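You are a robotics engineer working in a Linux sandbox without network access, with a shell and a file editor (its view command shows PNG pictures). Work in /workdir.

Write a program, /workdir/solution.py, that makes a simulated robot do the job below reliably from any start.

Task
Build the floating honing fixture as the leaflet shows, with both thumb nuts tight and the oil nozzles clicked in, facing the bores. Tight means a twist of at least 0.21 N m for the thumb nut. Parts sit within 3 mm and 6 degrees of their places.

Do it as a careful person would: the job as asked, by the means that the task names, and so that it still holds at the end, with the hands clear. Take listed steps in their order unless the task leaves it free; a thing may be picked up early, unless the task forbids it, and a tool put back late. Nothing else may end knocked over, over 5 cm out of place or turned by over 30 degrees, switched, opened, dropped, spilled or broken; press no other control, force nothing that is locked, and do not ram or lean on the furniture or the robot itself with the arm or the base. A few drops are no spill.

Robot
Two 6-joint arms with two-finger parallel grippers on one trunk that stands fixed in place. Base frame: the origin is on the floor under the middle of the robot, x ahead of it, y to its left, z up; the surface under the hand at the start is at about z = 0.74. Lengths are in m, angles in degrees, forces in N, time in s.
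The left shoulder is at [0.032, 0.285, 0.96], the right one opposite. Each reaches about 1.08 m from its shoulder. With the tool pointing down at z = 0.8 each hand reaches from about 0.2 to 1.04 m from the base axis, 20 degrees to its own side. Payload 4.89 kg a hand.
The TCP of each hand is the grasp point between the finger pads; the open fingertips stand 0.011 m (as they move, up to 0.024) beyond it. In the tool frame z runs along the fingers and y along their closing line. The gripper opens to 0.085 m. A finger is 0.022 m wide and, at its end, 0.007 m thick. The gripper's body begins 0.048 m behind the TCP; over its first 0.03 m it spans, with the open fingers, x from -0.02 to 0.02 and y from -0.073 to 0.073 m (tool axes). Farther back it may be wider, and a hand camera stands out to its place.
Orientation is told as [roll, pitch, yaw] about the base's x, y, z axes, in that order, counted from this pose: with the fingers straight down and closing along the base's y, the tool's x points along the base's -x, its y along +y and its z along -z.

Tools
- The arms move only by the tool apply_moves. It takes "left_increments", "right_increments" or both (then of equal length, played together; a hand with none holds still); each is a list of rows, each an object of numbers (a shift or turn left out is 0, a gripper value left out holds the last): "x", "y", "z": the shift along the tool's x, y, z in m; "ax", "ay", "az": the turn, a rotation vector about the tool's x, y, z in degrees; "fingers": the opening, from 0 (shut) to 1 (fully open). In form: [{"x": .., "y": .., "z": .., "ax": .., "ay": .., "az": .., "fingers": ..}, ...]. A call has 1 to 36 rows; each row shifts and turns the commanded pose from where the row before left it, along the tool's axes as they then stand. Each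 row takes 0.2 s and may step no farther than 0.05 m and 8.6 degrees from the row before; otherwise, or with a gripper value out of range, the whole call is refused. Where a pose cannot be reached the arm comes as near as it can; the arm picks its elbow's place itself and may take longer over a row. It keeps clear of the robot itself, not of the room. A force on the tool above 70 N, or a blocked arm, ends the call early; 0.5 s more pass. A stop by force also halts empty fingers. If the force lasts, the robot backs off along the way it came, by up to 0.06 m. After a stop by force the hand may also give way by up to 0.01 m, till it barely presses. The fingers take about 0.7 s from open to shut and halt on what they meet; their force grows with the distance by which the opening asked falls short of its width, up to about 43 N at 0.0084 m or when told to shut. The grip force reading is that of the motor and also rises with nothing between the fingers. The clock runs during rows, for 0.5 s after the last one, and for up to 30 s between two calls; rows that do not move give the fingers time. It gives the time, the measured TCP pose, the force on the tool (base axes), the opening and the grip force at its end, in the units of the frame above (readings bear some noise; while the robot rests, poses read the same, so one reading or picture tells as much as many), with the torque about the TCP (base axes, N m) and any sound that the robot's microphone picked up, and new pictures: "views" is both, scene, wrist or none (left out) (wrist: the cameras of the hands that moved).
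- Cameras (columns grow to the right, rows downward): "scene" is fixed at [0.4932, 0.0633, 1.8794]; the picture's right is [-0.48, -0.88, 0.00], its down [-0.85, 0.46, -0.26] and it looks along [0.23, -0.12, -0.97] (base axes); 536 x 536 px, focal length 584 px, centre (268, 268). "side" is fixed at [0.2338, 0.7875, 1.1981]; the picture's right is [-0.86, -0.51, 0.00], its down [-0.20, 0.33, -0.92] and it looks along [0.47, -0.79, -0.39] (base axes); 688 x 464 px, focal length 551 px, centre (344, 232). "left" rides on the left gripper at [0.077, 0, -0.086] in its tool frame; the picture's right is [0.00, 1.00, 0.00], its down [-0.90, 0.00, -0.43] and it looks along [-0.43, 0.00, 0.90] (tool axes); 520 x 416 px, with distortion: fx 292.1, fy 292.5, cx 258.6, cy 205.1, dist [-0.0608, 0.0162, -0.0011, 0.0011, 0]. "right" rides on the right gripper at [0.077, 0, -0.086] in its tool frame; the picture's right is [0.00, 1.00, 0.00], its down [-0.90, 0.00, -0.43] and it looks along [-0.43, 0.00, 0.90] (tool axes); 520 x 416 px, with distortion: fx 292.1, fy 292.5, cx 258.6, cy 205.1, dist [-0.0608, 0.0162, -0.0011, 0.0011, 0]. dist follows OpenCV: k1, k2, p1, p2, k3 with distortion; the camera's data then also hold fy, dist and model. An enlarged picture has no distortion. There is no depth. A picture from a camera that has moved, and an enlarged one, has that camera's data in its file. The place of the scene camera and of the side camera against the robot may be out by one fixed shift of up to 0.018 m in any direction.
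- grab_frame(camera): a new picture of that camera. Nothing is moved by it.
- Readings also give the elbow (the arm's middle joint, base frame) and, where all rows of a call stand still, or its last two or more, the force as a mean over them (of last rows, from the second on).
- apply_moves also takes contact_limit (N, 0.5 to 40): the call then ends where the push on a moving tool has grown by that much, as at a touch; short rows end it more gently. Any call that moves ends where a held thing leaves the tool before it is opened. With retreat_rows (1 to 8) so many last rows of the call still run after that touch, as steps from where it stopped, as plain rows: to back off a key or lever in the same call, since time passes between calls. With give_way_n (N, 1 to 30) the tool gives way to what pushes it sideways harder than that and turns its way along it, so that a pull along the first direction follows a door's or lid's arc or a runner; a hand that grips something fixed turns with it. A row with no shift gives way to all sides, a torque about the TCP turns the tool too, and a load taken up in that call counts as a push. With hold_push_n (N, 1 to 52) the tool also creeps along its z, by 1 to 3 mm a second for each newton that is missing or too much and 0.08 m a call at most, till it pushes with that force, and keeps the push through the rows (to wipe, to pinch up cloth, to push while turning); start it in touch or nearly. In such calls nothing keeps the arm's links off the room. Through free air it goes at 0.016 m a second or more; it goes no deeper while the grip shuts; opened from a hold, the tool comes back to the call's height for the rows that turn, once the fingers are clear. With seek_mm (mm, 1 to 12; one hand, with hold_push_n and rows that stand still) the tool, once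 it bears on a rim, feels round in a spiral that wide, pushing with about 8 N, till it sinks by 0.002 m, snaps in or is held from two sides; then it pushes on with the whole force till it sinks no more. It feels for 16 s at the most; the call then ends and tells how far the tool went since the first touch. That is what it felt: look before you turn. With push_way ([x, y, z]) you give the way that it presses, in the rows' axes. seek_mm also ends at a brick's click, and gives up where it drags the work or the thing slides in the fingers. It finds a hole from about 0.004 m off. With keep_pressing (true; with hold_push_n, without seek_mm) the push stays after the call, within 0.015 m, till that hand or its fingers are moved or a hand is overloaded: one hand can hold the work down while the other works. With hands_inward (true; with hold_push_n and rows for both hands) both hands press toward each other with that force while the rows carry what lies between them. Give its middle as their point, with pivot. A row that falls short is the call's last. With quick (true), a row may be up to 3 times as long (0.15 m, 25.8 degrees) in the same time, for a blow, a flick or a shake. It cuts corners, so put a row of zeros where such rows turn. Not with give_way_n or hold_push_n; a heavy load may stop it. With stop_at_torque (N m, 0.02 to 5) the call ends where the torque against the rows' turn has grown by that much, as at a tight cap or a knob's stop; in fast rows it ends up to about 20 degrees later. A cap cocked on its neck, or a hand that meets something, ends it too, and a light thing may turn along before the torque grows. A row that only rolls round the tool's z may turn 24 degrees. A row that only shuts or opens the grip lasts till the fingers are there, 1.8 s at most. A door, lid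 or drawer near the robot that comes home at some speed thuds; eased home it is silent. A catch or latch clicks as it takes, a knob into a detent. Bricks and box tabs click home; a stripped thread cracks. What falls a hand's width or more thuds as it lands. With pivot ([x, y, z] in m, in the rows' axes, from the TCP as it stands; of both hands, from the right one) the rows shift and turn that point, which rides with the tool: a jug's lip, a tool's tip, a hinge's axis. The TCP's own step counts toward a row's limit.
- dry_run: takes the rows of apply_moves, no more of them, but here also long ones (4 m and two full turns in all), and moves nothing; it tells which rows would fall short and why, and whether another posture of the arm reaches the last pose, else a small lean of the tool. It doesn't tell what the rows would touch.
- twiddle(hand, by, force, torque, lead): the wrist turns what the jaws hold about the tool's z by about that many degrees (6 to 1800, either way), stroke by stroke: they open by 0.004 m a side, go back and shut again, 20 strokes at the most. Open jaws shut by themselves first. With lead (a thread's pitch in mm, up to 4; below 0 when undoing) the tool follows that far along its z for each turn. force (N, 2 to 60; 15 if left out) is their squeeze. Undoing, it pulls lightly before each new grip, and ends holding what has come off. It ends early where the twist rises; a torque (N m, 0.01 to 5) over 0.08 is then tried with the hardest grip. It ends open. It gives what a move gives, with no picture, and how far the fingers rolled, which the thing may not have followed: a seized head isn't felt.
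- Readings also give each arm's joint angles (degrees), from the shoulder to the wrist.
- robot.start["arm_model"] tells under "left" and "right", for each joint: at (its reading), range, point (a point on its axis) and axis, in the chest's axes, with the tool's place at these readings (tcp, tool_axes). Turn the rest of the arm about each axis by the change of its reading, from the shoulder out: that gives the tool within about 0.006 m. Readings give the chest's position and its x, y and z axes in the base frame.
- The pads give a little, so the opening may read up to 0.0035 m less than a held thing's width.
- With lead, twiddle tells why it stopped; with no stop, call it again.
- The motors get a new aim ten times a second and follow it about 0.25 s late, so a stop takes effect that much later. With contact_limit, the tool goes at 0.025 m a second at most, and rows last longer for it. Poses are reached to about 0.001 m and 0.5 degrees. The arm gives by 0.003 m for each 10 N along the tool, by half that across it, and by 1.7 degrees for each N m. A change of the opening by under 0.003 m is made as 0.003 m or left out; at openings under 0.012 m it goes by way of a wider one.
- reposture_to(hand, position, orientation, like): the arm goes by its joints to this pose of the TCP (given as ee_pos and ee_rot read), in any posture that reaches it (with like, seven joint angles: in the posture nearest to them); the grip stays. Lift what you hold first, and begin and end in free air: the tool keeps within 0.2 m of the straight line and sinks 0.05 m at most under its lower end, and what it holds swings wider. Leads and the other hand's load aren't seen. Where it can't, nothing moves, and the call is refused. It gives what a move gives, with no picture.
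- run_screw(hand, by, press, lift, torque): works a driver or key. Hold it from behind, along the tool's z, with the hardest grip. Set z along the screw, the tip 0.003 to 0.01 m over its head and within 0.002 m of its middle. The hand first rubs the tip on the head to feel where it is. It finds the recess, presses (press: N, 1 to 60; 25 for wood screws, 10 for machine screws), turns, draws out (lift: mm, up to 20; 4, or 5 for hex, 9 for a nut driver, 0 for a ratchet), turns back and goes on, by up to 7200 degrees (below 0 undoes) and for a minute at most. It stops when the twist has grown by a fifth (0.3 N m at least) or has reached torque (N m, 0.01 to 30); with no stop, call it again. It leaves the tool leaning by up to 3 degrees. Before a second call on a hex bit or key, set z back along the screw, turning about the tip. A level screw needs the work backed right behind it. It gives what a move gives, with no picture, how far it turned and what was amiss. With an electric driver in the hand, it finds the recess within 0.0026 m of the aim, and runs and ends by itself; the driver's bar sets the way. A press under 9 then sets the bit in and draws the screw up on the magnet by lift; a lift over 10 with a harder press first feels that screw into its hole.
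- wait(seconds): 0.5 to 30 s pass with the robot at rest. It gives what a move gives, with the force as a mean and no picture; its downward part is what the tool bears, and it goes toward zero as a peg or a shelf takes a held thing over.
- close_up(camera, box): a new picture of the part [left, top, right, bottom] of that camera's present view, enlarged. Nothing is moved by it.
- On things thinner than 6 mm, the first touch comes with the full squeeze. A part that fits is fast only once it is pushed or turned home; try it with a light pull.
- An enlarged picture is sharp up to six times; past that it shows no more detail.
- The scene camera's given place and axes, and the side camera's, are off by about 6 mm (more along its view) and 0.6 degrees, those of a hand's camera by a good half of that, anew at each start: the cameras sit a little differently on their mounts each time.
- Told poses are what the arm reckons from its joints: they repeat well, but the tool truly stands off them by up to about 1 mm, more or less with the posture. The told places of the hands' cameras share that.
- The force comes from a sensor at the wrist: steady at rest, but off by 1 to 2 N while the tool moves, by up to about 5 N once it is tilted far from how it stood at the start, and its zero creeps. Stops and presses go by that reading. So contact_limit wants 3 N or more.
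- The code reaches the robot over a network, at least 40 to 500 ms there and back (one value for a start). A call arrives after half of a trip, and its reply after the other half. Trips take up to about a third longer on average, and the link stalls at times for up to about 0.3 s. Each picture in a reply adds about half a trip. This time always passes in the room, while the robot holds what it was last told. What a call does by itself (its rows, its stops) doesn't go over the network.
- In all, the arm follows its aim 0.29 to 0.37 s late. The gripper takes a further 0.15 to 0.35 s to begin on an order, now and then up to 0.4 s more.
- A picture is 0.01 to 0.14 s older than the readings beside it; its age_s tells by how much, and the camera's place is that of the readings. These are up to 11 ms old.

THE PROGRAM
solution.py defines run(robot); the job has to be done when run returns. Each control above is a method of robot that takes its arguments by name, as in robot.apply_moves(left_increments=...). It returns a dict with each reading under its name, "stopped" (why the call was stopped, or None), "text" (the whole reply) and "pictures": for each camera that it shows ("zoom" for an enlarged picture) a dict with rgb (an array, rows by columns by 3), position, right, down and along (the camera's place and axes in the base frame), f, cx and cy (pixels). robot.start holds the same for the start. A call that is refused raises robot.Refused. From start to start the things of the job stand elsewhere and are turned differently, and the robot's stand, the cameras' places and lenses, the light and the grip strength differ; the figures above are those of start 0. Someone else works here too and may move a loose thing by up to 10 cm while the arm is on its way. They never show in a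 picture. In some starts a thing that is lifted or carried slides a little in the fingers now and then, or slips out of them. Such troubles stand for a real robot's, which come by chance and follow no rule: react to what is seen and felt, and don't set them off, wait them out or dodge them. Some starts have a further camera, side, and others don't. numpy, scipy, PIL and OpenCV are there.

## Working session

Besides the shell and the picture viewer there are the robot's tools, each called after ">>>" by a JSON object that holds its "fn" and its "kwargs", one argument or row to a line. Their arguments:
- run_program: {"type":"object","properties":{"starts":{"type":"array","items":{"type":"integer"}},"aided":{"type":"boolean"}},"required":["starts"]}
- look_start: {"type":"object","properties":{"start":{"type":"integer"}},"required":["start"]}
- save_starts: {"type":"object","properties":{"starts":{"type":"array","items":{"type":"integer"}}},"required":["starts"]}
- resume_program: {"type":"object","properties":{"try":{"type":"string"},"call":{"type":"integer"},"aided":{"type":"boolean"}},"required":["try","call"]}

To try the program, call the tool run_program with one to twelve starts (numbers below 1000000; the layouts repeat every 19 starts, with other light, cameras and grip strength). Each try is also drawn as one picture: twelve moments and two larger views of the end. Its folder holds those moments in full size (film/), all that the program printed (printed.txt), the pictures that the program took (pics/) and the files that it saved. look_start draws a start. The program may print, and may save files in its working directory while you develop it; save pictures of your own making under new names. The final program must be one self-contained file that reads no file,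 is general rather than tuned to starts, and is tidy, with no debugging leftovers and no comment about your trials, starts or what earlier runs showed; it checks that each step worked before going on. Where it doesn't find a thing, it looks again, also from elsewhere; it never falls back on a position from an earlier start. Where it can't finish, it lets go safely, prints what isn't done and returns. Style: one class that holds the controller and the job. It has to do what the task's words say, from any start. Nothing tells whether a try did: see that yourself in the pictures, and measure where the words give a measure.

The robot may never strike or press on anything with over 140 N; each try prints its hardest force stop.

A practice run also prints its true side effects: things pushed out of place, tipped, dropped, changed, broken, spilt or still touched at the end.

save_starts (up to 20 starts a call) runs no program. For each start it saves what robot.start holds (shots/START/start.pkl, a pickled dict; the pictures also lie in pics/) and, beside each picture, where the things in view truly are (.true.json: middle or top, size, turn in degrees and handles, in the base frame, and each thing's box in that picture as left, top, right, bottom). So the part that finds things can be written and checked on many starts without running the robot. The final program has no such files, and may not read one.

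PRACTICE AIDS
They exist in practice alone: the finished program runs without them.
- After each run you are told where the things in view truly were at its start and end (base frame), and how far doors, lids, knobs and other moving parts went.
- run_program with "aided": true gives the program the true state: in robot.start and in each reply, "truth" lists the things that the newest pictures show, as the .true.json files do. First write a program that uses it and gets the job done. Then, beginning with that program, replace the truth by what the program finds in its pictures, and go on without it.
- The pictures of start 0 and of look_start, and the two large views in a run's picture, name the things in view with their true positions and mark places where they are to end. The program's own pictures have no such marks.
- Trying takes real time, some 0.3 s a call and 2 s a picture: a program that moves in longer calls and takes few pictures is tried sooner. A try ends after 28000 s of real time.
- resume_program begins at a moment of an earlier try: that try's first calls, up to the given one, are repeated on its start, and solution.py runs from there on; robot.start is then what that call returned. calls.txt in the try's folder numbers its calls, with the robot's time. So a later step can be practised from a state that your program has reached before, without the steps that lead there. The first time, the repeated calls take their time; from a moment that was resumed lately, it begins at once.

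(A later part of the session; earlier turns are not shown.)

```bash
cd /workdir && grep -v "plate \[\|CHECKPOINT\|survey" runs/014_start58/log.txt | awk -F'[][ ]' '$2>=326 && $2<=337 || $2>=390' | grep -v "inspect\|ASIDE\|closed 1\|GRASP.*noz" | cut -c1-175| sed 's/sup=.*mer/mer/; s/ ~ apply_moves//'
```

```text
[326 775s]   ~ twiddle {'hand': 'right', 'by': 900, 'torque': 0.3, 'lead': 1.25} [0.8101, -0.1419, 0.8462] F [-0.3, 0.3, -0.4] T [-0.08, -0.05, 0.01] op 0.0472 fingers rolled:
[328 777s] SEAT right thumb nut [ 0.4  0.  -0.6] tilt1.3 yaw-0.1 mer=0.85
[331 782s] GRASP right thumb nut (0, 7, 0, 0) cost 0.1 open 45.6
[336 792s] closed 44.8 of 31.6 F [-0.3, 0.5, 0.0] 0.0
[336 792s] !!! the right hand has missed the thumb nut
[394 1072s] hold nozzle shift [-1.3  0.2  9.8] [ 0.1 -1.9  0.6] mer=0.62
[399 1078s] IN nozzle off [0.2 0.1 1.7] cost 1.1 [858.  -13.3 853.6] tilt8.1 yaw-179.6 F [-0.8, -1.1, 1.0]
[400 1081s]   {'hold_push_n': 14} [0.8592, -0.0132, 0.855] F [-0.9, -0.9, 12.6] T [0.21, 0.0, 0.07] op 0.016 
[401 1083s]   {'hold_push_n': 19} [0.861, -0.0131, 0.8544] F [-0.5, -1.1, 19.0] T [0.24, -0.1, 0.09] op 0.016 
[402 1086s]   {'hold_push_n': 24} [0.8621, -0.0133, 0.853] F [1.5, -0.1, 23.1] T [0.24, -0.22, 0.07] op 0.016 
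[403 1088s]   {'hold_push_n': 30} [0.8647, -0.0133, 0.8418] F [2.3, 0.0, 26.3] T [0.33, -0.14, 0.07] op 0.0156 
[404 1091s]   {'hold_push_n': 37} [0.8697, -0.0133, 0.8237] F [6.7, -0.8, 31.3] T [0.22, -0.13, 0.06] op 0.0152 
[405 1093s]   {'hold_push_n': 44} [0.8746, -0.0131, 0.7883] F [6.4, -0.6, 26.0] T [0.26, -0.13, 0.08] op 0.0136 
[406 1096s]   {'hold_push_n': 51} [0.8754, -0.0128, 0.7853] F [-3.4, 2.7, 50.9] T [0.43, 0.32, 0.03] op 0.0136 
[407 1098s]   {'hold_push_n': 51} [0.8754, -0.0128, 0.7853] F [-3.5, 2.6, 50.7] T [0.44, 0.31, 0.05] op 0.0136 
[407 1098s] !!! the nozzle does not click in
[436 1150s] hold nozzle shift [ 0.4 -0.5  0.6] [ 1.3 -0.4  0.4] mer=0.76
[439 1161s] hold nozzle shift [-0.2  0.9 -1. ] [-2.4  0.5 -1.1] mer=0.82
[450 1184s] hold nozzle shift [-1.6 -0.3  0.4] [-0.1 -1.  -0.1] mer=0.80
[453 1189s] IN nozzle off [0.5 0.4 4.7] cost 0.8 [860.8 -86.6 842.8] tilt1.2 yaw180.0 F [-0.5, 0.4, 0.4]
[454 1192s]   {'hold_push_n': 14} [0.8615, -0.0863, 0.8468] F [-1.3, -0.8, 13.6] T [-0.18, 0.03, 0.04] op 0.016 
[455 1194s]   {'hold_push_n': 19} [0.8617, -0.0865, 0.843] F [-1.4, 0.8, 16.2] T [-0.11, 0.1, 0.03] op 0.016 heard: snap
[460 1200s] SEAT right nozzle [-1.9  0.5 -0.7] tilt0.4 yaw0.2 mer=0.69
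[469 1216s] hold nozzle shift [-0.6 -1.6 -0.1] [ 1.4 -0.1 -0.5] mer=0.85
[474 1230s] hold nozzle shift [ 1.6  2.  -1.1] [-1.7  0.1  0.4] mer=0.82
[485 1255s] hold nozzle shift [-1.9 -0.1  7. ] [-0.6 -1.1  0.6] mer=0.69
[488 1260s] IN nozzle off [-0.1 -0.1  3.7] cost 0.8 [855.9 -12.7 851.2] tilt8.8 yaw-179.5 F [-0.6, -0.4, 1.4]
[489 1262s]   {'hold_push_n': 14} [0.8575, -0.0131, 0.8545] F [-1.8, -0.7, 13.6] T [0.26, 0.03, 0.08] op 0.016 
[490 1264s]   {'hold_push_n': 19} [0.8586, -0.0131, 0.8541] F [-0.9, -1.1, 18.1] T [0.23, -0.11, 0.08] op 0.016 
[491 1267s]   {'hold_push_n': 24} [0.8602, -0.0132, 0.8535] F [1.0, -1.0, 23.0] T [0.27, -0.14, 0.08] op 0.016 
[492 1269s]   {'hold_push_n': 30} [0.8626, -0.013, 0.8457] F [2.8, 0.3, 28.1] T [0.33, -0.15, 0.05] op 0.0156 
[493 1272s]   {'hold_push_n': 37} [0.8668, -0.013, 0.8259] F [3.4, 0.7, 30.3] T [0.29, -0.11, 0.06] op 0.0152 
[494 1274s]   {'hold_push_n': 44} [0.8747, -0.0128, 0.7897] F [16.6, -1.2, 18.1] T [0.2, -0.26, 0.01] op 0.0136 
[495 1277s]   {'hold_push_n': 51} [0.8759, -0.013, 0.7854] F [0.7, 4.8, 50.6] T [0.64, 0.46, 0.16] op 0.0136 
[496 1279s]   {'hold_push_n': 51} [0.8759, -0.013, 0.7854] F [-0.7, 3.6, 50.7] T [0.56, 0.41, 0.15] op 0.0136 
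[496 1279s] !!! the nozzle does not click in
[525 1330s] hold nozzle shift [-0.1 -1.5 -0. ] [-0.2  0.1 -0. ] mer=0.78
[528 1339s] hold nozzle shift [-0.2  2.   0.1] [-0.1  0.1  0.1] mer=0.82
[539 1363s] hold nozzle shift [-0.6 -0.4  0.6] [-0.1 -0.1 -0.4] mer=0.80
[544 1370s] IN nozzle off [ 0.5 -0.   6.2] cost 1.9 [860.5 -12.4 843.1] tilt0.1 yaw179.9 F [-0.3, 0.7, -1.2]
[545 1372s]   {'hold_push_n': 14} [0.8614, -0.0125, 0.8482] F [-0.7, -0.8, 12.4] T [-0.31, -0.03, 0.02] op 0.016 
[546 1375s]   {'hold_push_n': 19} [0.8615, -0.0122, 0.8477] F [-1.3, -0.8, 18.7] T [-0.32, 0.06, 0.01] op 0.016 
[547 1377s]   {'hold_push_n': 24} [0.8622, -0.0124, 0.8465] F [-0.2, -0.6, 22.6] T [-0.27, 0.0, 0.03] op 0.016 
[548 1380s]   {'hold_push_n': 30} [0.8624, -0.0124, 0.8354] F [-0.2, -1.4, 25.2] T [-0.28, -0.02, 0.02] op 0.0156 heard: snap
[553 1386s] SEAT right nozzle [-0.9 -0.3 -0.4] tilt1.1 yaw1.4 mer=0.74
[556 1396s] cpu 74
```

```bash
cd /workdir && wc -l src/*.py && cat src/1_geometry.py src/2_shapes.py
```

```text
  147 src/1_geometry.py
  213 src/2_shapes.py
  353 src/3_vision.py
  444 src/4_planning.py
  668 src/5_job.py
 1825 total
"""Builds the floating honing fixture that the leaflet shows.

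Parts are found by their colours and located by fitting their outlines to camera pictures. Grips
are chosen by a search that knows the reach of the arms and the shape of the hands.
Lengths are in millimetres, angles in degrees; a pose is a 4 x 4 matrix in the base frame.
"""
from functools import lru_cache
from itertools import product
from types import SimpleNamespace as Record

import cv2
import numpy as np
from scipy.spatial.transform import Rotation

# ---------------------------------------------------------------------------------------------
# Poses and solids
# ---------------------------------------------------------------------------------------------

X, Y, Z = np.eye(3)


def frame(at=(0, 0, 0), turn=(0, 0, 0)):
    """The pose at a point, turned by a rotation vector."""
    pose = np.eye(4)
    pose[:3, :3] = cv2.Rodrigues(np.radians(np.array(turn, float)))[0]
    pose[:3, 3] = at
    return pose


def spin(axis, angle):
    return frame(turn=np.multiply(axis, angle))


def inverse(pose):
    result = np.eye(4)
    result[:3, :3] = pose[:3, :3].T
    result[:3, 3] = -pose[:3, 3] @ pose[:3, :3]
    return result


def carry(pose, points):
    return np.asarray(points, float) @ pose[:3, :3].T + pose[:3, 3]


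def shifted(pose, by):
    return frame(by) @ pose


def turned_about(pose, turn, pivot):
    return frame(pivot, turn) @ shifted(pose, -np.asarray(pivot))


def turn_of(pose):
    return Rotation.from_matrix(pose[:3, :3]).as_rotvec(degrees=True)


def norm(vectors):
    return np.linalg.norm(vectors, axis=-1)


def unit(vectors):
    return np.asarray(vectors, float) / np.maximum(norm(vectors), 1e-9)[..., None]


def angle_between(a, b):
    return np.degrees(np.arctan2(norm(np.cross(a, b)), np.dot(a, b)))


def swing(a, b):
    """The shortest turn that takes direction a to direction b."""
    return unit(np.cross(a, b)) * angle_between(a, b)


def wrapped(angle, period=360.0):
    return (angle + period / 2) % period - period / 2


def heading(direction):
    return np.degrees(np.arctan2(direction[1], direction[0]))


def spread(reach, step):
    """Evenly spaced values from -reach to reach, zero among them."""
    count = int(reach / step)
    return np.arange(-count, count + 1) * float(step)


def grid(xs, ys, zs=(0.0,)):
    return np.stack(np.meshgrid(xs, ys, zs, indexing="ij"), -1).reshape(-1, 3).astype(float)


def box(low, high, pose=np.eye(4)):
    return pose, np.array(low, float), np.array(high, float)


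def tube(inner, outer, bottom, top, pose=np.eye(4)):
    """A solid round the z axis of its pose; its bounds are (radius, height)."""
    return pose, np.array([inner or -outer, bottom], float), np.array([outer, top], float)


def along(start, end):
    """The pose at start whose z axis points to end, and the length between them."""
    way = np.subtract(end, start)
    return frame(start, swing(Z, way + 1e-6 * Y)), norm(way)


def rod(start, end, radius):
    pose, length = along(start, end)
    return tube(0, radius, 0, length, pose)


def placed(solids, pose):
    return [(pose @ own, low, high) for own, low, high in solids]


def distance(solids, points):
    """Signed distance of each point from the nearest of the solids."""
    nearest = np.full(len(points), 1e3)
    for pose, low, high in solids:
        local = (points - pose[:3, 3]) @ pose[:3, :3]
        if len(low) == 2:
            local = np.column_stack([np.hypot(local[:, 0], local[:, 1]), local[:, 2]])
        beyond = np.maximum(low - local, local - high).T
        outside = np.sqrt((np.maximum(beyond, 0) ** 2).sum(0))
        nearest = np.minimum(nearest, outside + np.minimum(np.maximum.reduce(beyond), 0))
    return nearest


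def shell(solids, gap):
    """Points on the surfaces of the solids, about gap apart."""
    clouds = []
    for pose, low, high in solids:
        if len(low) == 2:
            low = np.maximum(low, [0, -np.inf])
        ticks = [np.linspace(a, b, int(np.ceil((b - a) / gap)) + 1) for a, b in zip(low, high)]
        nodes = np.stack(np.meshgrid(*ticks), -1).reshape(-1, len(low))
        nodes = nodes[((nodes == low) | (nodes == high)).any(1)]
        if len(low) == 2:
            nodes = np.vstack([r * spokes(1 + int(6.3 * r / gap)) + z * Z for r, z in nodes])
        clouds.append(carry(pose, nodes))
    return np.vstack(clouds)


def spokes(count):
    angles = (np.arange(count) + 0.5) * 2 * np.pi / count
    return np.column_stack([np.cos(angles), np.sin(angles), np.zeros(count)])


# ---------------------------------------------------------------------------------------------
# What the things look like
#
# edges: rows of (point, tangent, normal of one face, normal of the other face)
# rods: (start, end, radius at start, radius at end), seen by their two outlines
# skin: rows of (point, normal, colour)
# ---------------------------------------------------------------------------------------------

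OTHER, WOOD, GREY, BLUE, ORANGE, BRASS = 0, 1, 2, 4, 8, 16


def rows_of(*columns):
    return np.hstack(np.broadcast_arrays(*[np.atleast_2d(column) for column in columns])).astype(float)


def tinted(points, normals, colour):
    return np.column_stack([rows_of(points, normals), np.full(len(points), colour)])


def circles(profile, centre=(0, 0, 0), gap=3.0):
    """Edges at the inner corners of a (radius, height) profile that runs up the outside first."""
    faces = unit(np.diff(profile, axis=0))
    edges = []
    for (radius, height), before, after in zip(profile[1:-1], faces, faces[1:]):
        out = spokes(max(20, int(6.3 * radius / gap)))
        edges.append(rows_of(radius * out + height * Z + centre, np.cross(Z, out),
                             before[1] * out - before[0] * Z, after[1] * out - after[0] * Z))
    return np.vstack(edges)


def line(start, end, normal, other_normal, gap=3.0):
    way = np.subtract(end, start)
    count = max(3, int(norm(way) / gap))
    return rows_of(start + (np.arange(count)[:, None] + 0.5) / count * way, unit(way), normal, other_normal)


def rectangle(x0, x1, y0, y1, height, gap=3.0):
    corners = np.array([(x0, y0, height), (x1, y0, height), (x1, y1, height), (x0, y1, height)], float)
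    return np.vstack([line(a, b, Z, unit(np.cross(b - a, Z)), gap)
                      for a, b in zip(corners, np.roll(corners, -1, 0))])


def countersink(x, y, height, radius, chamfer):
    profile = [(radius + 5, height), (radius + chamfer, height), (radius, height - chamfer), (radius, height - 5)]
    return circles(profile, (x, y, 0), 2.0)


def surround(edges, gap):
    """Skin that asks for bare table just outside a rectangle."""
    return tinted((edges[:, :3] + gap * edges[:, 9:])[::3], Z, WOOD)


def shape_of(edges, skin, solids, rods=(), **more):
    cloud = shell(solids, 2.0)
    middle = (cloud.min(0) + cloud.max(0)) / 2
    return Record(edges=np.vstack(edges), skin=np.vstack(skin), solids=solids, rods=rods, cloud=cloud,
                  middle=middle, extent=norm(cloud - middle).max(), **more)


def lathe_skin(profile, colour):
    skin = []
    for a, b in zip(np.array(profile, float), np.array(profile[1:], float)):
        length, face, out = norm(b - a), unit(b - a), spokes(24)
        if length >= 2:
            for share in (np.arange(np.ceil(length / 6)) + 0.5) / np.ceil(length / 6):
                radius, height = a + share * (b - a)
                skin.append(tinted(radius * out + height * Z, face[1] * out - face[0] * Z, colour))
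    return np.vstack(skin)


def lathe_part(profile, colour, solids, edges=(), marks=None, **more):
    closed = profile + profile[:2]
    walls = [((0, 0, a[1]), (0, 0, b[1]), a[0], b[0]) for a, b in zip(profile, profile[1:])
             if a[0] == b[0] and b[1] > a[1]]
    radius, height = np.max(profile, axis=0)
    if marks is not None:
        edges = [marks, *edges]
    return shape_of([circles(closed), *edges], [lathe_skin(closed[:-1], colour)], solids, walls,
                    colour=colour, radius=radius, height=height, marks=marks, **more)


def washer(inner, outer, height, inner_chamfer, outer_chamfer):
    i, o = inner_chamfer, outer_chamfer
    return [(outer - o, 0), (outer, o), (outer, height - o), (outer - o, height),
            (inner + i, height), (inner, height - i), (inner, i), (inner + i, 0)]


def plain_part(inner, outer, height, colour, **more):
    return lathe_part(washer(inner, outer, height, 1.1, 0.8), colour, [tube(inner, outer, 0, height)], **more)


def slots(way, inner, outer):
    """The rims of the two slots across the underside of a ring."""
    side = np.cross(Z, way) * 4.3
    return [line(s * (inner + 1) * way + t * side, s * (outer - 1.3) * way + t * side, -Z, -Z, 0.5)
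            for s, t in product((-1, 1), repeat=2)]


def ring_shape():
    """The tabs lie along x, the slots under the ring along y."""
    tabs = [rectangle(a, b, -3, 3, 16, 1.0) for a, b in ((19.7, 26.4), (-26.4, -19.7))]
    flanks = [line((s * 20.3, t * 4, height), (s * 26, t * 4, height), t * Y, normal, 1.0)
              for s in (-1, 1) for t in (-1, 1) for height, normal in ((15, unit(t * Y + Z)), (12, t * Y))]
    solids = [tube(19.1, 27, 0, 12), box((19.5, -4, 12), (26.5, 4, 16)), box((-26.5, -4, 12), (-19.5, 4, 16))]
    return lathe_part(washer(19.1, 27, 12, 1.0, 0.9), BRASS, solids, marks=np.vstack(tabs + flanks + slots(Y, 19.1, 27)))


def nest_shape():
    """The white marks, and the slots under them, lie along x."""
    profile = [(26.1, 0), (27, 0.9), (27, 17.1), (26.1, 18), (23.6, 18), (22.3, 16.7), (22.3, 10),
               (16, 10), (15, 9), (15, 0)]
    marks = [rectangle(a, b, -1.6, 1.6, 18, 0.5) for a, b in ((23.6, 25.8), (-25.8, -23.6))]
    solids = [tube(15, 27, 0, 10), tube(22.3, 27, 8, 18)]
    return lathe_part(profile, GREY, solids, marks=np.vstack(marks + slots(X, 15, 27)))


def nut_shape():
    profile = [(8.4, 0), (9, 0.6), (9, 6), (15.2, 6), (15.8, 6.7), (15.8, 19.3), (15.2, 20),
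               (5.4, 20), (4.2, 18.8), (4.2, 0)]
    return lathe_part(profile, GREY, [tube(4.2, 9, 0, 8), tube(4.2, 16, 6, 20)])


def nozzle_shape():
    """It stands on the tip of its pin, with the spout along x."""
    stem = [(0, 0), (3, 0), (4, 1), (4, 10), (6.4, 10), (7, 10.6), (7, 74)]
    head = [(7, 74), (7.4, 74), (8, 74.6), (8, 91), (7, 92), (0, 92)]
    root, bend, tip = np.array([(8.5, 0, 83), (16, 0, 81.2), (30.5, 0, 77.6)])
    rods = [((0, 0, 1), (0, 0, 10), 4, 4), ((0, 0, 11), (0, 0, 74), 7, 7), ((0, 0, 75), (0, 0, 91), 8, 8),
            (root, bend, 4.4, 4.4), (bend, tip, 4.4, 2.0)]
    axis, length = along(bend, tip)
    spout = carry(axis, np.vstack([(4.6 - 2.4 * share) * spokes(24) + share * length * Z
                                   for share in np.linspace(0.2, 0.95, 16)]))
    skin = [lathe_skin(stem, BRASS), lathe_skin(head, ORANGE)]
    skin += [tinted(np.linspace(root, tip, 19)[1:-2] + 2 * side, side, ORANGE) for side in (Y, -Y, Z)]
    solids = [tube(0, 4, 0, 12), tube(0, 7, 10, 76), tube(0, 8, 74, 92), rod(root, bend, 4.4), rod(bend, tip, 2.8)]
    return shape_of([circles(stem + head[1:], gap=2.0)], skin, solids, rods, colour=ORANGE, spout=spout)


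def bridge_shape():
    """It lies along y, like the base plate."""
    outline = rectangle(-23.6, 23.6, -107.6, 107.6, 12, 2.0)
    holes = [countersink(0, s * y, 12, r, 1.0) for y, r in ((BORE_Y, 15.5), (STUD_Y, 4.5)) for s in (-1, 1)]
    foot = rectangle(-24, 24, -108, 108, 0.4, 4.0)
    foot[:, 6:9] = foot[:, 9:]
    face = np.vstack([grid((-20, 20), spread(104, 8), (12,)), grid(spread(14, 7), (-72, -10, 0, 10, 72), (12,))])
    return shape_of([outline, foot, *holes], [tinted(face, Z, BLUE)], [box((-24, -108, 0), (24, 108, 12))],
                    colour=BLUE, height=12, marks=None)


def plate_shape():
    """The origin lies on the top face between the bores; x points to the nozzle holes."""
    outline = rectangle(-45, 70, -125, 125, 0)
    edges, rods, solids = [outline], [], [box((-45, -125, -PLATE_HEIGHT), (70, 125, 0))]
    for s in (-1, 1):
        edges += [countersink(0, s * BORE_Y, 0, 18.7, 1.3), countersink(NOZZLE_X, s * BORE_Y, 0, 4.3, 1.0)]
        rods.append(((0, s * STUD_Y, 3), (0, s * STUD_Y, 50), 4, 4))
        solids.append(tube(0, 4, 0, STUD_HEIGHT, frame((0, s * STUD_Y, 0))))
        solids += [tube(0, 6, 0, 5, frame((x, s * 113, 0))) for x in (-33, 58)]
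        solids += [box((-4, -3, 0), (4, 3, 4), frame((0, s * BORE_Y + key, 0))) for key in (-24, 24)]
    skin = [tinted(grid((-36, 30, 62), spread(105, 15)), Z, GREY), surround(outline, 22)]
    return shape_of(edges, skin, solids, rods)


def rest_shape():
    outline = rectangle(-25, 25, -85, 85, 3)
    bars = [(s * 68 - 6, s * 68 + 6) for s in (-1, 1)]
    solids = [box((-25, -85, 0), (25, 85, 3))] + [box((-25, a, 0), (25, b, 16)) for a, b in bars]
    skin = [tinted(grid((-16, 0, 16), spread(72, 12), (3,)), Z, GREY), surround(outline, 14)]
    return shape_of([outline] + [rectangle(-25, 25, a, b, 16) for a, b in bars], skin, solids)


def holder_shape():
    outline = rectangle(-15, 15, -45, 45, 15)
    edges = [outline, rectangle(-12, 12, 45, 67, 3), rectangle(-12, 12, -67, -45, 3)]
    solids = [box((-15, -45, 0), (15, 45, 15)), box((-12, -67, 0), (12, 67, 3))]
    solids += [tube(0, 5, 0, 7, frame((0, s * 56, 0))) for s in (-1, 1)]
    skin = [tinted(grid((-8, 8), spread(60, 10), (9,)), Z, GREY), surround(rectangle(-15, 15, -67, 67, 3), 14)]
    return shape_of(edges, skin, solids)


def leaflet_shape():
    """The board leans back from its lower edge, which lies along y."""
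    lean = frame((0, 0, 12), -58.5 * Y)
    outline = rectangle(0, 297, -210, 210, 0, 8.0)
    edges = np.hstack([carry(lean, outline[:, :3])] + [outline[:, i:i + 3] @ lean[:3, :3].T for i in (3, 6, 9)])
    margin = carry(lean, np.vstack([grid((8,), spread(200, 20)), grid(range(20, 200, 20), (-202, 202))]))
    outside = np.vstack([grid((-14,), spread(200, 20)), grid((0, 15), (-235, 235))])
    skin = [tinted(margin, lean[:3, 2], GREY), tinted(outside, Z, WOOD)]
    solids = [box((-10, -216, -2), (303, 216, 0), lean)]
    return shape_of([edges], skin, solids)


PLATE_HEIGHT, STUD_HEIGHT = 20.0, 66.0
BORE_Y, STUD_Y, NOZZLE_X = 37.0, 92.0, 50.0

SHAPES = {
    "guide sleeve": plain_part(14.35, 18.5, 19, BRASS),
    "float ring": ring_shape(),
    "nest": nest_shape(),
    "bushing": plain_part(14.0, 22, 20, GREY),
    "spacer": plain_part(4.3, 10, 43, GREY),
    "bridge": bridge_shape(),
    "thumb nut": nut_shape(),
    "nozzle": nozzle_shape(),
    "plate": plate_shape(),
    "rest": rest_shape(),
    "holder": holder_shape(),
    "leaflet": leaflet_shape(),
}

ONE_WAY_UP = ("float ring", "nest", "thumb nut")
NOZZLE_SIDES = [spin(X, side * 89.1) @ spin(Z, -side * 10) for side in (1, -1)]
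```

```bash
cd /workdir && cat src/3_vision.py
```

```text
# ---------------------------------------------------------------------------------------------
# Pictures
# ---------------------------------------------------------------------------------------------


def told_pose(picture):
    pose = frame(1000 * np.asarray(picture["position"]))
    axes = np.column_stack([picture["right"], picture["down"], picture["along"]])
    pose[:3, :3] = Rotation.from_matrix(axes).as_matrix()
    return pose


def mosaic(tiles):
    """One picture from equally enlarged parts of a camera's view."""
    centre = np.max([(tile["cx"], tile["cy"]) for tile in tiles], axis=0)
    corners = np.rint([centre - (tile["cx"], tile["cy"]) for tile in tiles]).astype(int)
    height, width = tiles[0]["rgb"].shape[:2]
    rgb = np.zeros((corners[:, 1].max() + height, corners[:, 0].max() + width, 3), np.uint8)
    for tile, (left, top) in zip(tiles, corners):
        rgb[top:top + height, left:left + width] = tile["rgb"]
    return dict(tiles[0], rgb=rgb, cx=centre[0], cy=centre[1])


def chroma_of(rgb):
    """Log ratios red to green and green to blue: they change little with shade and exposure."""
    logs = np.log(cv2.GaussianBlur(rgb.astype(np.float32), (0, 0), 0.8) + 4)
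    return np.dstack([logs[..., 0] - logs[..., 1], logs[..., 1] - logs[..., 2]])


def wood_chroma(rgb):
    """The commonest warm chroma in a picture that shows much of the bench."""
    values = chroma_of(rgb)[rgb.max(2) < 250]
    values = values[values[:, 1] > np.percentile(values[:, 1], 90) - 0.1]
    return np.median(values, axis=0)


def colours_of(rgb, wood):
    """Colour flags for each pixel; glare may be either metal."""
    red, yellow = np.moveaxis(chroma_of(rgb) - wood, 2, 0)
    tests = [(red < -0.33) & (yellow < -0.36),
             (red > 0.3) & (red > 0.85 * yellow),
             (yellow > 0.14) | (yellow - red > 0.19),
             red + yellow < -0.24,
             (abs(red) < 0.12) & (abs(yellow) < 0.16)]
    glare = (BRASS | GREY) * (rgb[..., 1] > 238)
    return (np.select(tests, [BLUE, ORANGE, BRASS, GREY, WOOD], OTHER) | glare).astype(np.uint8)


def has_colour(view, points, colours):
    return pixel_values(view.colours, project(view, points), OTHER) & colours > 0


def view_of(picture, pose, wood, blockers=()):
    """A distortion-free picture, made ready for measuring. blockers are solids that hide things."""
    logs = np.log(cv2.GaussianBlur(picture["rgb"].astype(np.float32), (0, 0), 0.6) + 12)
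    mix = np.array([[0.33, 1.6, 0], [0.34, -1.6, 1.2], [0.33, 0, -1.2]], np.float32)
    return Record(pose=pose, f=picture["f"], centre=np.array([picture["cx"], picture["cy"]]) - 0.5,
                  tone=logs @ mix, colours=colours_of(picture["rgb"], wood), blockers=list(blockers),
                  claimed=np.zeros(logs.shape[:2], np.uint8), grains={})


def project(view, points):
    local = carry(inverse(view.pose), points)
    return view.centre + view.f * local[..., :2] / np.maximum(local[..., 2:], 1.0)


def in_picture(view, pixels, margin=1):
    height, width = view.colours.shape
    return ((pixels >= margin) & (pixels < (width - 1 - margin, height - 1 - margin))).all(-1)


def pixel_values(image, pixels, fill):
    column, row = np.moveaxis(np.rint(pixels).astype(int), -1, 0)
    inside = (column >= 0) & (row >= 0) & (column < image.shape[1]) & (row < image.shape[0])
    values = image[row * inside, column * inside]
    values[~inside] = fill
    return values


def pixel_size(view, point):
    return max(carry(inverse(view.pose), point)[2], 1.0) / view.f


def unhidden(points, eye, solids):
    """Which of the points are seen from the eye, past the solids."""
    ways, lengths = unit(eye - points), np.minimum(norm(eye - points) - 25, 400)
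    gone, seen = np.full(len(points), 1.0), np.ones(len(points), bool)
    for _ in range(24):
        open_rays = np.flatnonzero(seen & (gone < lengths))
        if not len(open_rays):
            break
        gaps = distance(solids, points[open_rays] + gone[open_rays, None] * ways[open_rays])
        seen[open_rays] = gaps > -0.6
        gone[open_rays] += np.maximum(gaps, 0) + 1.2
    return seen


def facing_edges(shape, pose, eye):
    """Points and tangents, in the base frame, of the edges and outlines that face the eye."""
    eye = carry(inverse(pose), eye)
    sight = unit(eye - shape.edges[:, :3])
    facing = np.maximum((sight * shape.edges[:, 6:9]).sum(1), (sight * shape.edges[:, 9:]).sum(1)) > 0.05
    edges = [shape.edges[facing]]
    for start, end, first, last in shape.rods:
        axis = unit(np.subtract(end, start))
        across = eye - start - np.dot(eye - start, axis) * axis
        if norm(across) > 1.3 * max(first, last):
            cosine = max(first, last) / norm(across)
            for side in (-1, 1):
                out = cosine * unit(across) + side * np.sqrt(1 - cosine ** 2) * np.cross(axis, unit(across))
                edges.append(line(start + first * out, end + last * out, out, out, 1.5))
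    edges = np.vstack(edges)
    return carry(pose, edges[:, :3]), edges[:, 3:6] @ pose[:3, :3].T


def facing_skin(shape, pose, eye):
    """Skin points that show their own colour, and not the mirrored table, with these colours."""
    points, normals = carry(pose, shape.skin[:, :3]), shape.skin[:, 3:6] @ pose[:3, :3].T
    sight = unit(eye - points)
    cosine = (sight * normals).sum(1)
    shown = (cosine > 0.3) & (2 * cosine * normals[:, 2] - sight[:, 2] > -0.2)
    return points[shown], shape.skin[shown, 6].astype(np.uint8)


def picture_normals(view, points, tangents):
    ways = unit(project(view, points + 0.1 * tangents) - project(view, points))
    return np.column_stack([-ways[:, 1], ways[:, 0]])


def grain_of(view, pixels):
    """Edge directions, as doubled angles, of the picture shrunk by about that many pixels."""
    level = max(0, round(2 * np.log2(pixels)))
    if level not in view.grains:
        scale = 2 ** (-level / 2)
        small = cv2.resize(view.tone, None, fx=scale, fy=scale, interpolation=cv2.INTER_AREA)
        du, dv = (cv2.Sobel(small, cv2.CV_32F, *order, scale=1 / 8) for order in ((1, 0), (0, 1)))
        uu, uv, vv = (du * du).sum(2), (du * dv).sum(2), (dv * dv).sum(2)
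        fresh = 1 - cv2.resize(view.claimed.astype(np.float32), small.shape[1::-1], interpolation=cv2.INTER_AREA)
        doubled = np.dstack([uu - vv, 2 * uv]) * (fresh / (uu + vv + 0.08 ** 2))[..., None]
        view.grains[level] = cv2.GaussianBlur(doubled, (0, 0), 0.6), scale
    return view.grains[level]


def scan(shape, pose, shifts, view, blur):
    """How well the shape matches the picture at each shift of the pose, to within about blur."""
    eye = view.pose[:3, 3]
    centred = shifted(pose, shifts.mean(0))
    shifts = (shifts - shifts.mean(0))[:, None]
    points, tangents = (part[::1 + len(part) // 200] for part in facing_edges(shape, centred, eye))
    skin, colours = (part[::1 + len(part) // 100] for part in facing_skin(shape, centred, eye))
    if not len(points) or not len(skin):
        return np.zeros(len(shifts))
    nu, nv = picture_normals(view, points, tangents).T
    grain, scale = grain_of(view, blur / pixel_size(view, centred[:3, 3]))
    seen = pixel_values(grain, (project(view, points + shifts) + 0.5) * scale - 0.5, 0)
    lined_up = (seen[..., 0] * (nu * nu - nv * nv) + seen[..., 1] * 2 * nu * nv).mean(1)
    coloured = has_colour(view, skin + shifts, colours).mean(1)
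    return np.maximum(lined_up, 0) * (0.15 + 0.85 * coloured)


def visible_edges(shape, pose, view):
    points, tangents = facing_edges(shape, pose, view.pose[:3, 3])
    pixels = project(view, points)
    keep = in_picture(view, pixels, 3) & (pixel_values(view.claimed, pixels, 0) == 0)
    keep[keep] = unhidden(points[keep], view.pose[:3, 3], placed(shape.solids, pose) + view.blockers)
    return carry(inverse(pose), points[keep]), tangents[keep] @ pose[:3, :3]


def edge_offsets(view, points, tangents, width):
    """For each model point: its picture normal, the pixels along it to the edges within about
    width pixels, and how much to trust that."""
    normals = picture_normals(view, points, tangents)
    step = max(0.5, width / 3)
    ticks = spread(2.5 * width + 3 * step, step)
    taps = (project(view, points)[:, None] + ticks[:, None] * normals[:, None]).astype(np.float32)
    sideways = (normals[:, None, ::-1] * (1, -1)).astype(np.float32)
    tone = sum(cv2.remap(view.tone, taps + k * sideways, None, cv2.INTER_LINEAR, borderMode=cv2.BORDER_REPLICATE)
               for k in (-1.5, 0, 1.5)) / 3
    slope = norm(tone[:, 2:] - tone[:, :-2]) / min(2 * step, 2.5)
    before, peak, after = slope[:, :-2], slope[:, 1:-1], slope[:, 2:]
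    is_peak = (peak > before) & (peak >= after)
    places = ticks[2:-2] + step * is_peak * (after - before) / np.maximum(4 * peak - 2 * before - 2 * after, 1e-6)
    weights = is_peak * peak ** 2 / (peak ** 2 + 0.06 ** 2) * np.exp(-0.5 * (places / width) ** 2)
    total = weights.sum(1)
    return normals, (weights * places).sum(1) / (total + 1e-9), total / (total + 0.25)


def fit(shape, pose, views, slack, blur=1.5, axes=None, mount_slack=None):
    """Moves the pose till the shape's edges lie on those in the views.

    slack tells how far it may be off, along and about the axes (its own if left out). With
    mount_slack, one common error of the views' cameras is fitted as well, and taken out of them.
    """
    axes = (pose if axes is None else axes)[:3, :3]
    stiffness = 1 / np.concatenate([slack, mount_slack or [1e-4] * 6]) ** 2
    start, pivot, cameras = pose, carry(pose, shape.middle), [view.pose for view in views]
    finest = [max(0.9 * pixel_size(view, pivot), 0.15) for view in views]
    change = np.zeros(12)
    for stage, width in enumerate(np.geomspace(blur, min(*finest, blur), 6)):
        if stage % 3 == 0:
            models = [visible_edges(shape, pose, view) for view in views]
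        for _ in range(3):
            matrix, pull = np.diag(stiffness), -stiffness * change
            for view, (points, tangents), fine in zip(views, models, finest):
                if len(points):
                    points, tangents = carry(pose, points), tangents @ pose[:3, :3].T
                    pixels = max(width, fine) / pixel_size(view, pivot)
                    normals, offsets, trust = edge_offsets(view, points, tangents, pixels)
                    local = carry(inverse(view.pose), points)
                    depth = local[:, 2:]
                    sight = np.hstack([normals, -(normals * local[:, :2]).sum(1)[:, None] / depth]) * view.f / depth
                    push = sight @ view.pose[:3, :3].T @ axes
                    arm = (points - carry(pose, shape.middle)) @ axes
                    rates = np.hstack([push, np.radians(np.cross(arm, push)),
                                       -sight, -np.radians(np.cross(local, sight))])
                    weighted = rates.T * trust / (2 * pixels) ** 2
                    matrix += weighted @ rates
                    pull += 1.4 * weighted @ offsets
            change += np.linalg.solve(matrix, pull)
            pose = shifted(turned_about(start, axes @ change[3:6], pivot), axes @ change[:3])
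            if mount_slack:
                for view, camera in zip(views, cameras):
                    view.pose = camera @ frame(change[6:9], change[9:])
    return Record(pose=pose, mount=frame(change[6:9], change[9:]), **judge(shape, pose, views))


def judge(shape, pose, views):
    """The shares of the visible edges and skin that the views bear out, and of the edges in sight."""
    trusts, matches, facing = [[0.0]], [[False]], 1
    for view in views:
        eye = view.pose[:3, 3]
        points, tangents = visible_edges(shape, pose, view)
        facing += len(facing_edges(shape, pose, eye)[0])
        if len(points):
            width = max(0.7, 0.2 / pixel_size(view, pose[:3, 3]))
            trusts.append(edge_offsets(view, carry(pose, points), tangents @ pose[:3, :3].T, width)[2])
        skin, colours = facing_skin(shape, pose, eye)
        keep = in_picture(view, project(view, skin)) & unhidden(skin, eye, placed(shape.solids, pose) + view.blockers)
        matches.append(has_colour(view, skin[keep], colours[keep]))
    trusts = np.concatenate(trusts)
    support, colour = np.mean(trusts) / 0.8, np.mean(np.concatenate(matches))
    return dict(support=support, colour=colour, sight=len(trusts) / facing, merit=support * (0.3 + 0.7 * colour))


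def search(shape, poses, shifts, view, blur, slack, tries=2, axes=None):
    """Scans the poses at all shifts and fits the most promising ones; gives the fits, best first."""
    if not len(shifts):
        return []
    scores = np.zeros((len(poses), len(shifts)))
    cell = max(60, 0.2 * norm(view.pose[:3, 3] - shifts.mean(0) - poses[0][:3, 3]))
    cells = np.unique((shifts - shifts.min(0)) // cell, axis=0, return_inverse=True)[1]
    for index in range(cells.max() + 1):
        scores[:, cells == index] = [scan(shape, pose, shifts[cells == index], view, blur) for pose in poses]
    fits, least = [], 0.35 * scores.max()
    while len(fits) < tries and scores.max() > least:
        which, where = np.unravel_index(scores.argmax(), scores.shape)
        fits.append(fit(shape, shifted(poses[which], shifts[where]), [view], slack, blur, axes))
        alike = [norm(turn_of(inverse(poses[which]) @ pose)) < 20 for pose in poses]
        scores[np.ix_(alike, norm(shifts - shifts[where]) < 4 * blur)] = 0
    return sorted(fits, key=lambda result: -result.merit)


def spots_of(view, colour, area, radius, least):
    """The points of the area around which the colour has at least that share."""
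    size = 1 + 2 * int(radius / pixel_size(view, area.mean(0)))
    shares = cv2.blur((view.colours & colour > 0).astype(np.float32), (size, size))
    return area[pixel_values(shares, project(view, area), 0) > least]


def blank(view, cloud, shape):
    """Wipes a shape's colours from the view where its cloud lies, so that they are not found twice."""
    pixels = project(view, cloud)
    column, row = np.rint(pixels[in_picture(view, pixels)]).astype(int).T
    mask = np.zeros_like(view.colours)
    mask[row, column] = np.bitwise_or.reduce(shape.skin[:, 6].astype(np.uint8))
    size = 1 + 2 * int(1.5 / pixel_size(view, cloud.mean(0)))
    view.colours &= ~cv2.dilate(mask, np.ones((size, size)))


def claim(view, shapes_and_poses, margin):
    """Marks the edges of known things in the view, so that they bear out nothing else."""
    claimed = view.claimed.copy()
    for shape, pose in shapes_and_poses:
        points, tangents = visible_edges(shape, pose, view)
        ends = [project(view, carry(pose, points + side * 2 * tangents)) for side in (-1, 1)]
        thickness = int(np.clip(2 * margin / pixel_size(view, pose[:3, 3]), 2, 60))
        cv2.polylines(claimed, list(np.rint(np.stack(ends, 1)).astype(np.int32)), False, 1, thickness)
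    view.claimed, view.grains = claimed, {}


def turn_to_marks(shape, pose, view):
    """Turns a round part about its axis till its tabs, marks or slots match."""
    width = max(0.8, 0.3 / pixel_size(view, pose[:3, 3]))
    on_top = carry(inverse(pose), view.pose[:3, 3])[2] > 0
    marks = Record(edges=shape.marks[(shape.marks[:, 2] > 0) == on_top], rods=())
    angles, scores = np.arange(0, 180, 1.5), []
    for angle in angles:
        points, tangents = facing_edges(marks, pose @ spin(Z, angle), view.pose[:3, 3])
        trust = edge_offsets(view, points, tangents, width)[2]
        radial = abs((unit(np.cross(pose[:3, 2], points - pose[:3, 3])) * tangents).sum(1)) < 0.7
        scores.append(np.mean(trust[radial]) * np.mean(trust))
    return pose @ spin(Z, angles[np.argmax(scores)])


def turn_to_spout(pose, view):
    """Turns a nozzle, seen from beyond its head, till its spout matches."""
    angles = spread(40, 0.5)
    shares = np.array([has_colour(view, carry(pose @ spin(Z, angle), SHAPES["nozzle"].spout), ORANGE).mean()
                       for angle in angles])
    return pose @ spin(Z, np.median(angles[shares >= 0.85 * shares.max()]))


def laid(shape, pose, anchor):
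    """The pose moved so that the anchor is over the origin and the shape rests on z = 0."""
    return shifted(pose, -carry(pose, anchor) * (1, 1, 0) - carry(pose, shape.cloud)[:, 2].min() * Z)


def resting_poses(kind, tumbled=False):
    """The ways in which a part lies on a flat top, or may lie there after a fall."""
    shape = SHAPES[kind]
    if kind == "nozzle":
        return [laid(shape, spin(Z, yaw) @ side, 83 * Z) for side in NOZZLE_SIDES for yaw in range(0, 360, 6)]
    if kind == "bridge":
        return [spin(Z, yaw) for yaw in range(0, 180, 4)]
    poses = [np.eye(4)]
    if tumbled:
        poses += [spin(X, 180)] * (kind in ONE_WAY_UP)
        poses += [spin(Z, yaw) @ spin(X, 90) for yaw in range(0, 360 if kind in ONE_WAY_UP else 180, 12)]
    return [laid(shape, pose, shape.middle) for pose in poses]


def find_parts(kind, view, area, tumbled=False):
    """Fits of all that looks like a part of this kind on the area, a set of points 2 mm apart."""
    shape = SHAPES[kind]
    if kind == "bridge":
        spots = spots_of(view, BLUE, area + 12 * Z, 45, 0.3) - 12 * Z
        spots = spots[((spots[:, :2] - area[0, :2]) % 4 == 0).all(1)]
        return search(shape, resting_poses(kind), spots, view, 5.0, [8, 8, 12, 12, 15, 5], 3)
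    if kind == "nozzle":
        in_holes = [frame(-6 * Z, yaw * Z) for yaw in range(0, 360, 12)]
        lying, standing = (spots_of(view, ORANGE, area + lift * Z, 5, 0.7) - lift * Z for lift in (8, 80))
        return (search(shape, resting_poses(kind), lying, view, 3.0, [5, 5, 5, 6, 6, 12], 6)
                + search(shape, in_holes, standing[standing[:, 2] > area[:, 2].min() + 9], view, 3.0, [4, 4, 3, 2, 2, 8]))
    lift = shape.height / 2 * Z
    spots = spots_of(view, shape.colour, area + lift, shape.radius, 0.15) - lift
    return search(shape, resting_poses(kind, tumbled), spots, view, 2.0, [3, 3, 2, 4, 4, 4], 6)


def find_plate(view, table):
    area = grid(range(480, 1100, 5), range(-450, 451, 5), (table + PLATE_HEIGHT,))
    return search(SHAPES["plate"], [spin(Z, yaw) for yaw in spread(60, 4)], spots_of(view, GREY, area, 50, 0.6),
                  view, 5.0, [8, 8, 15, 0.5, 0.5, 4], 3)
```

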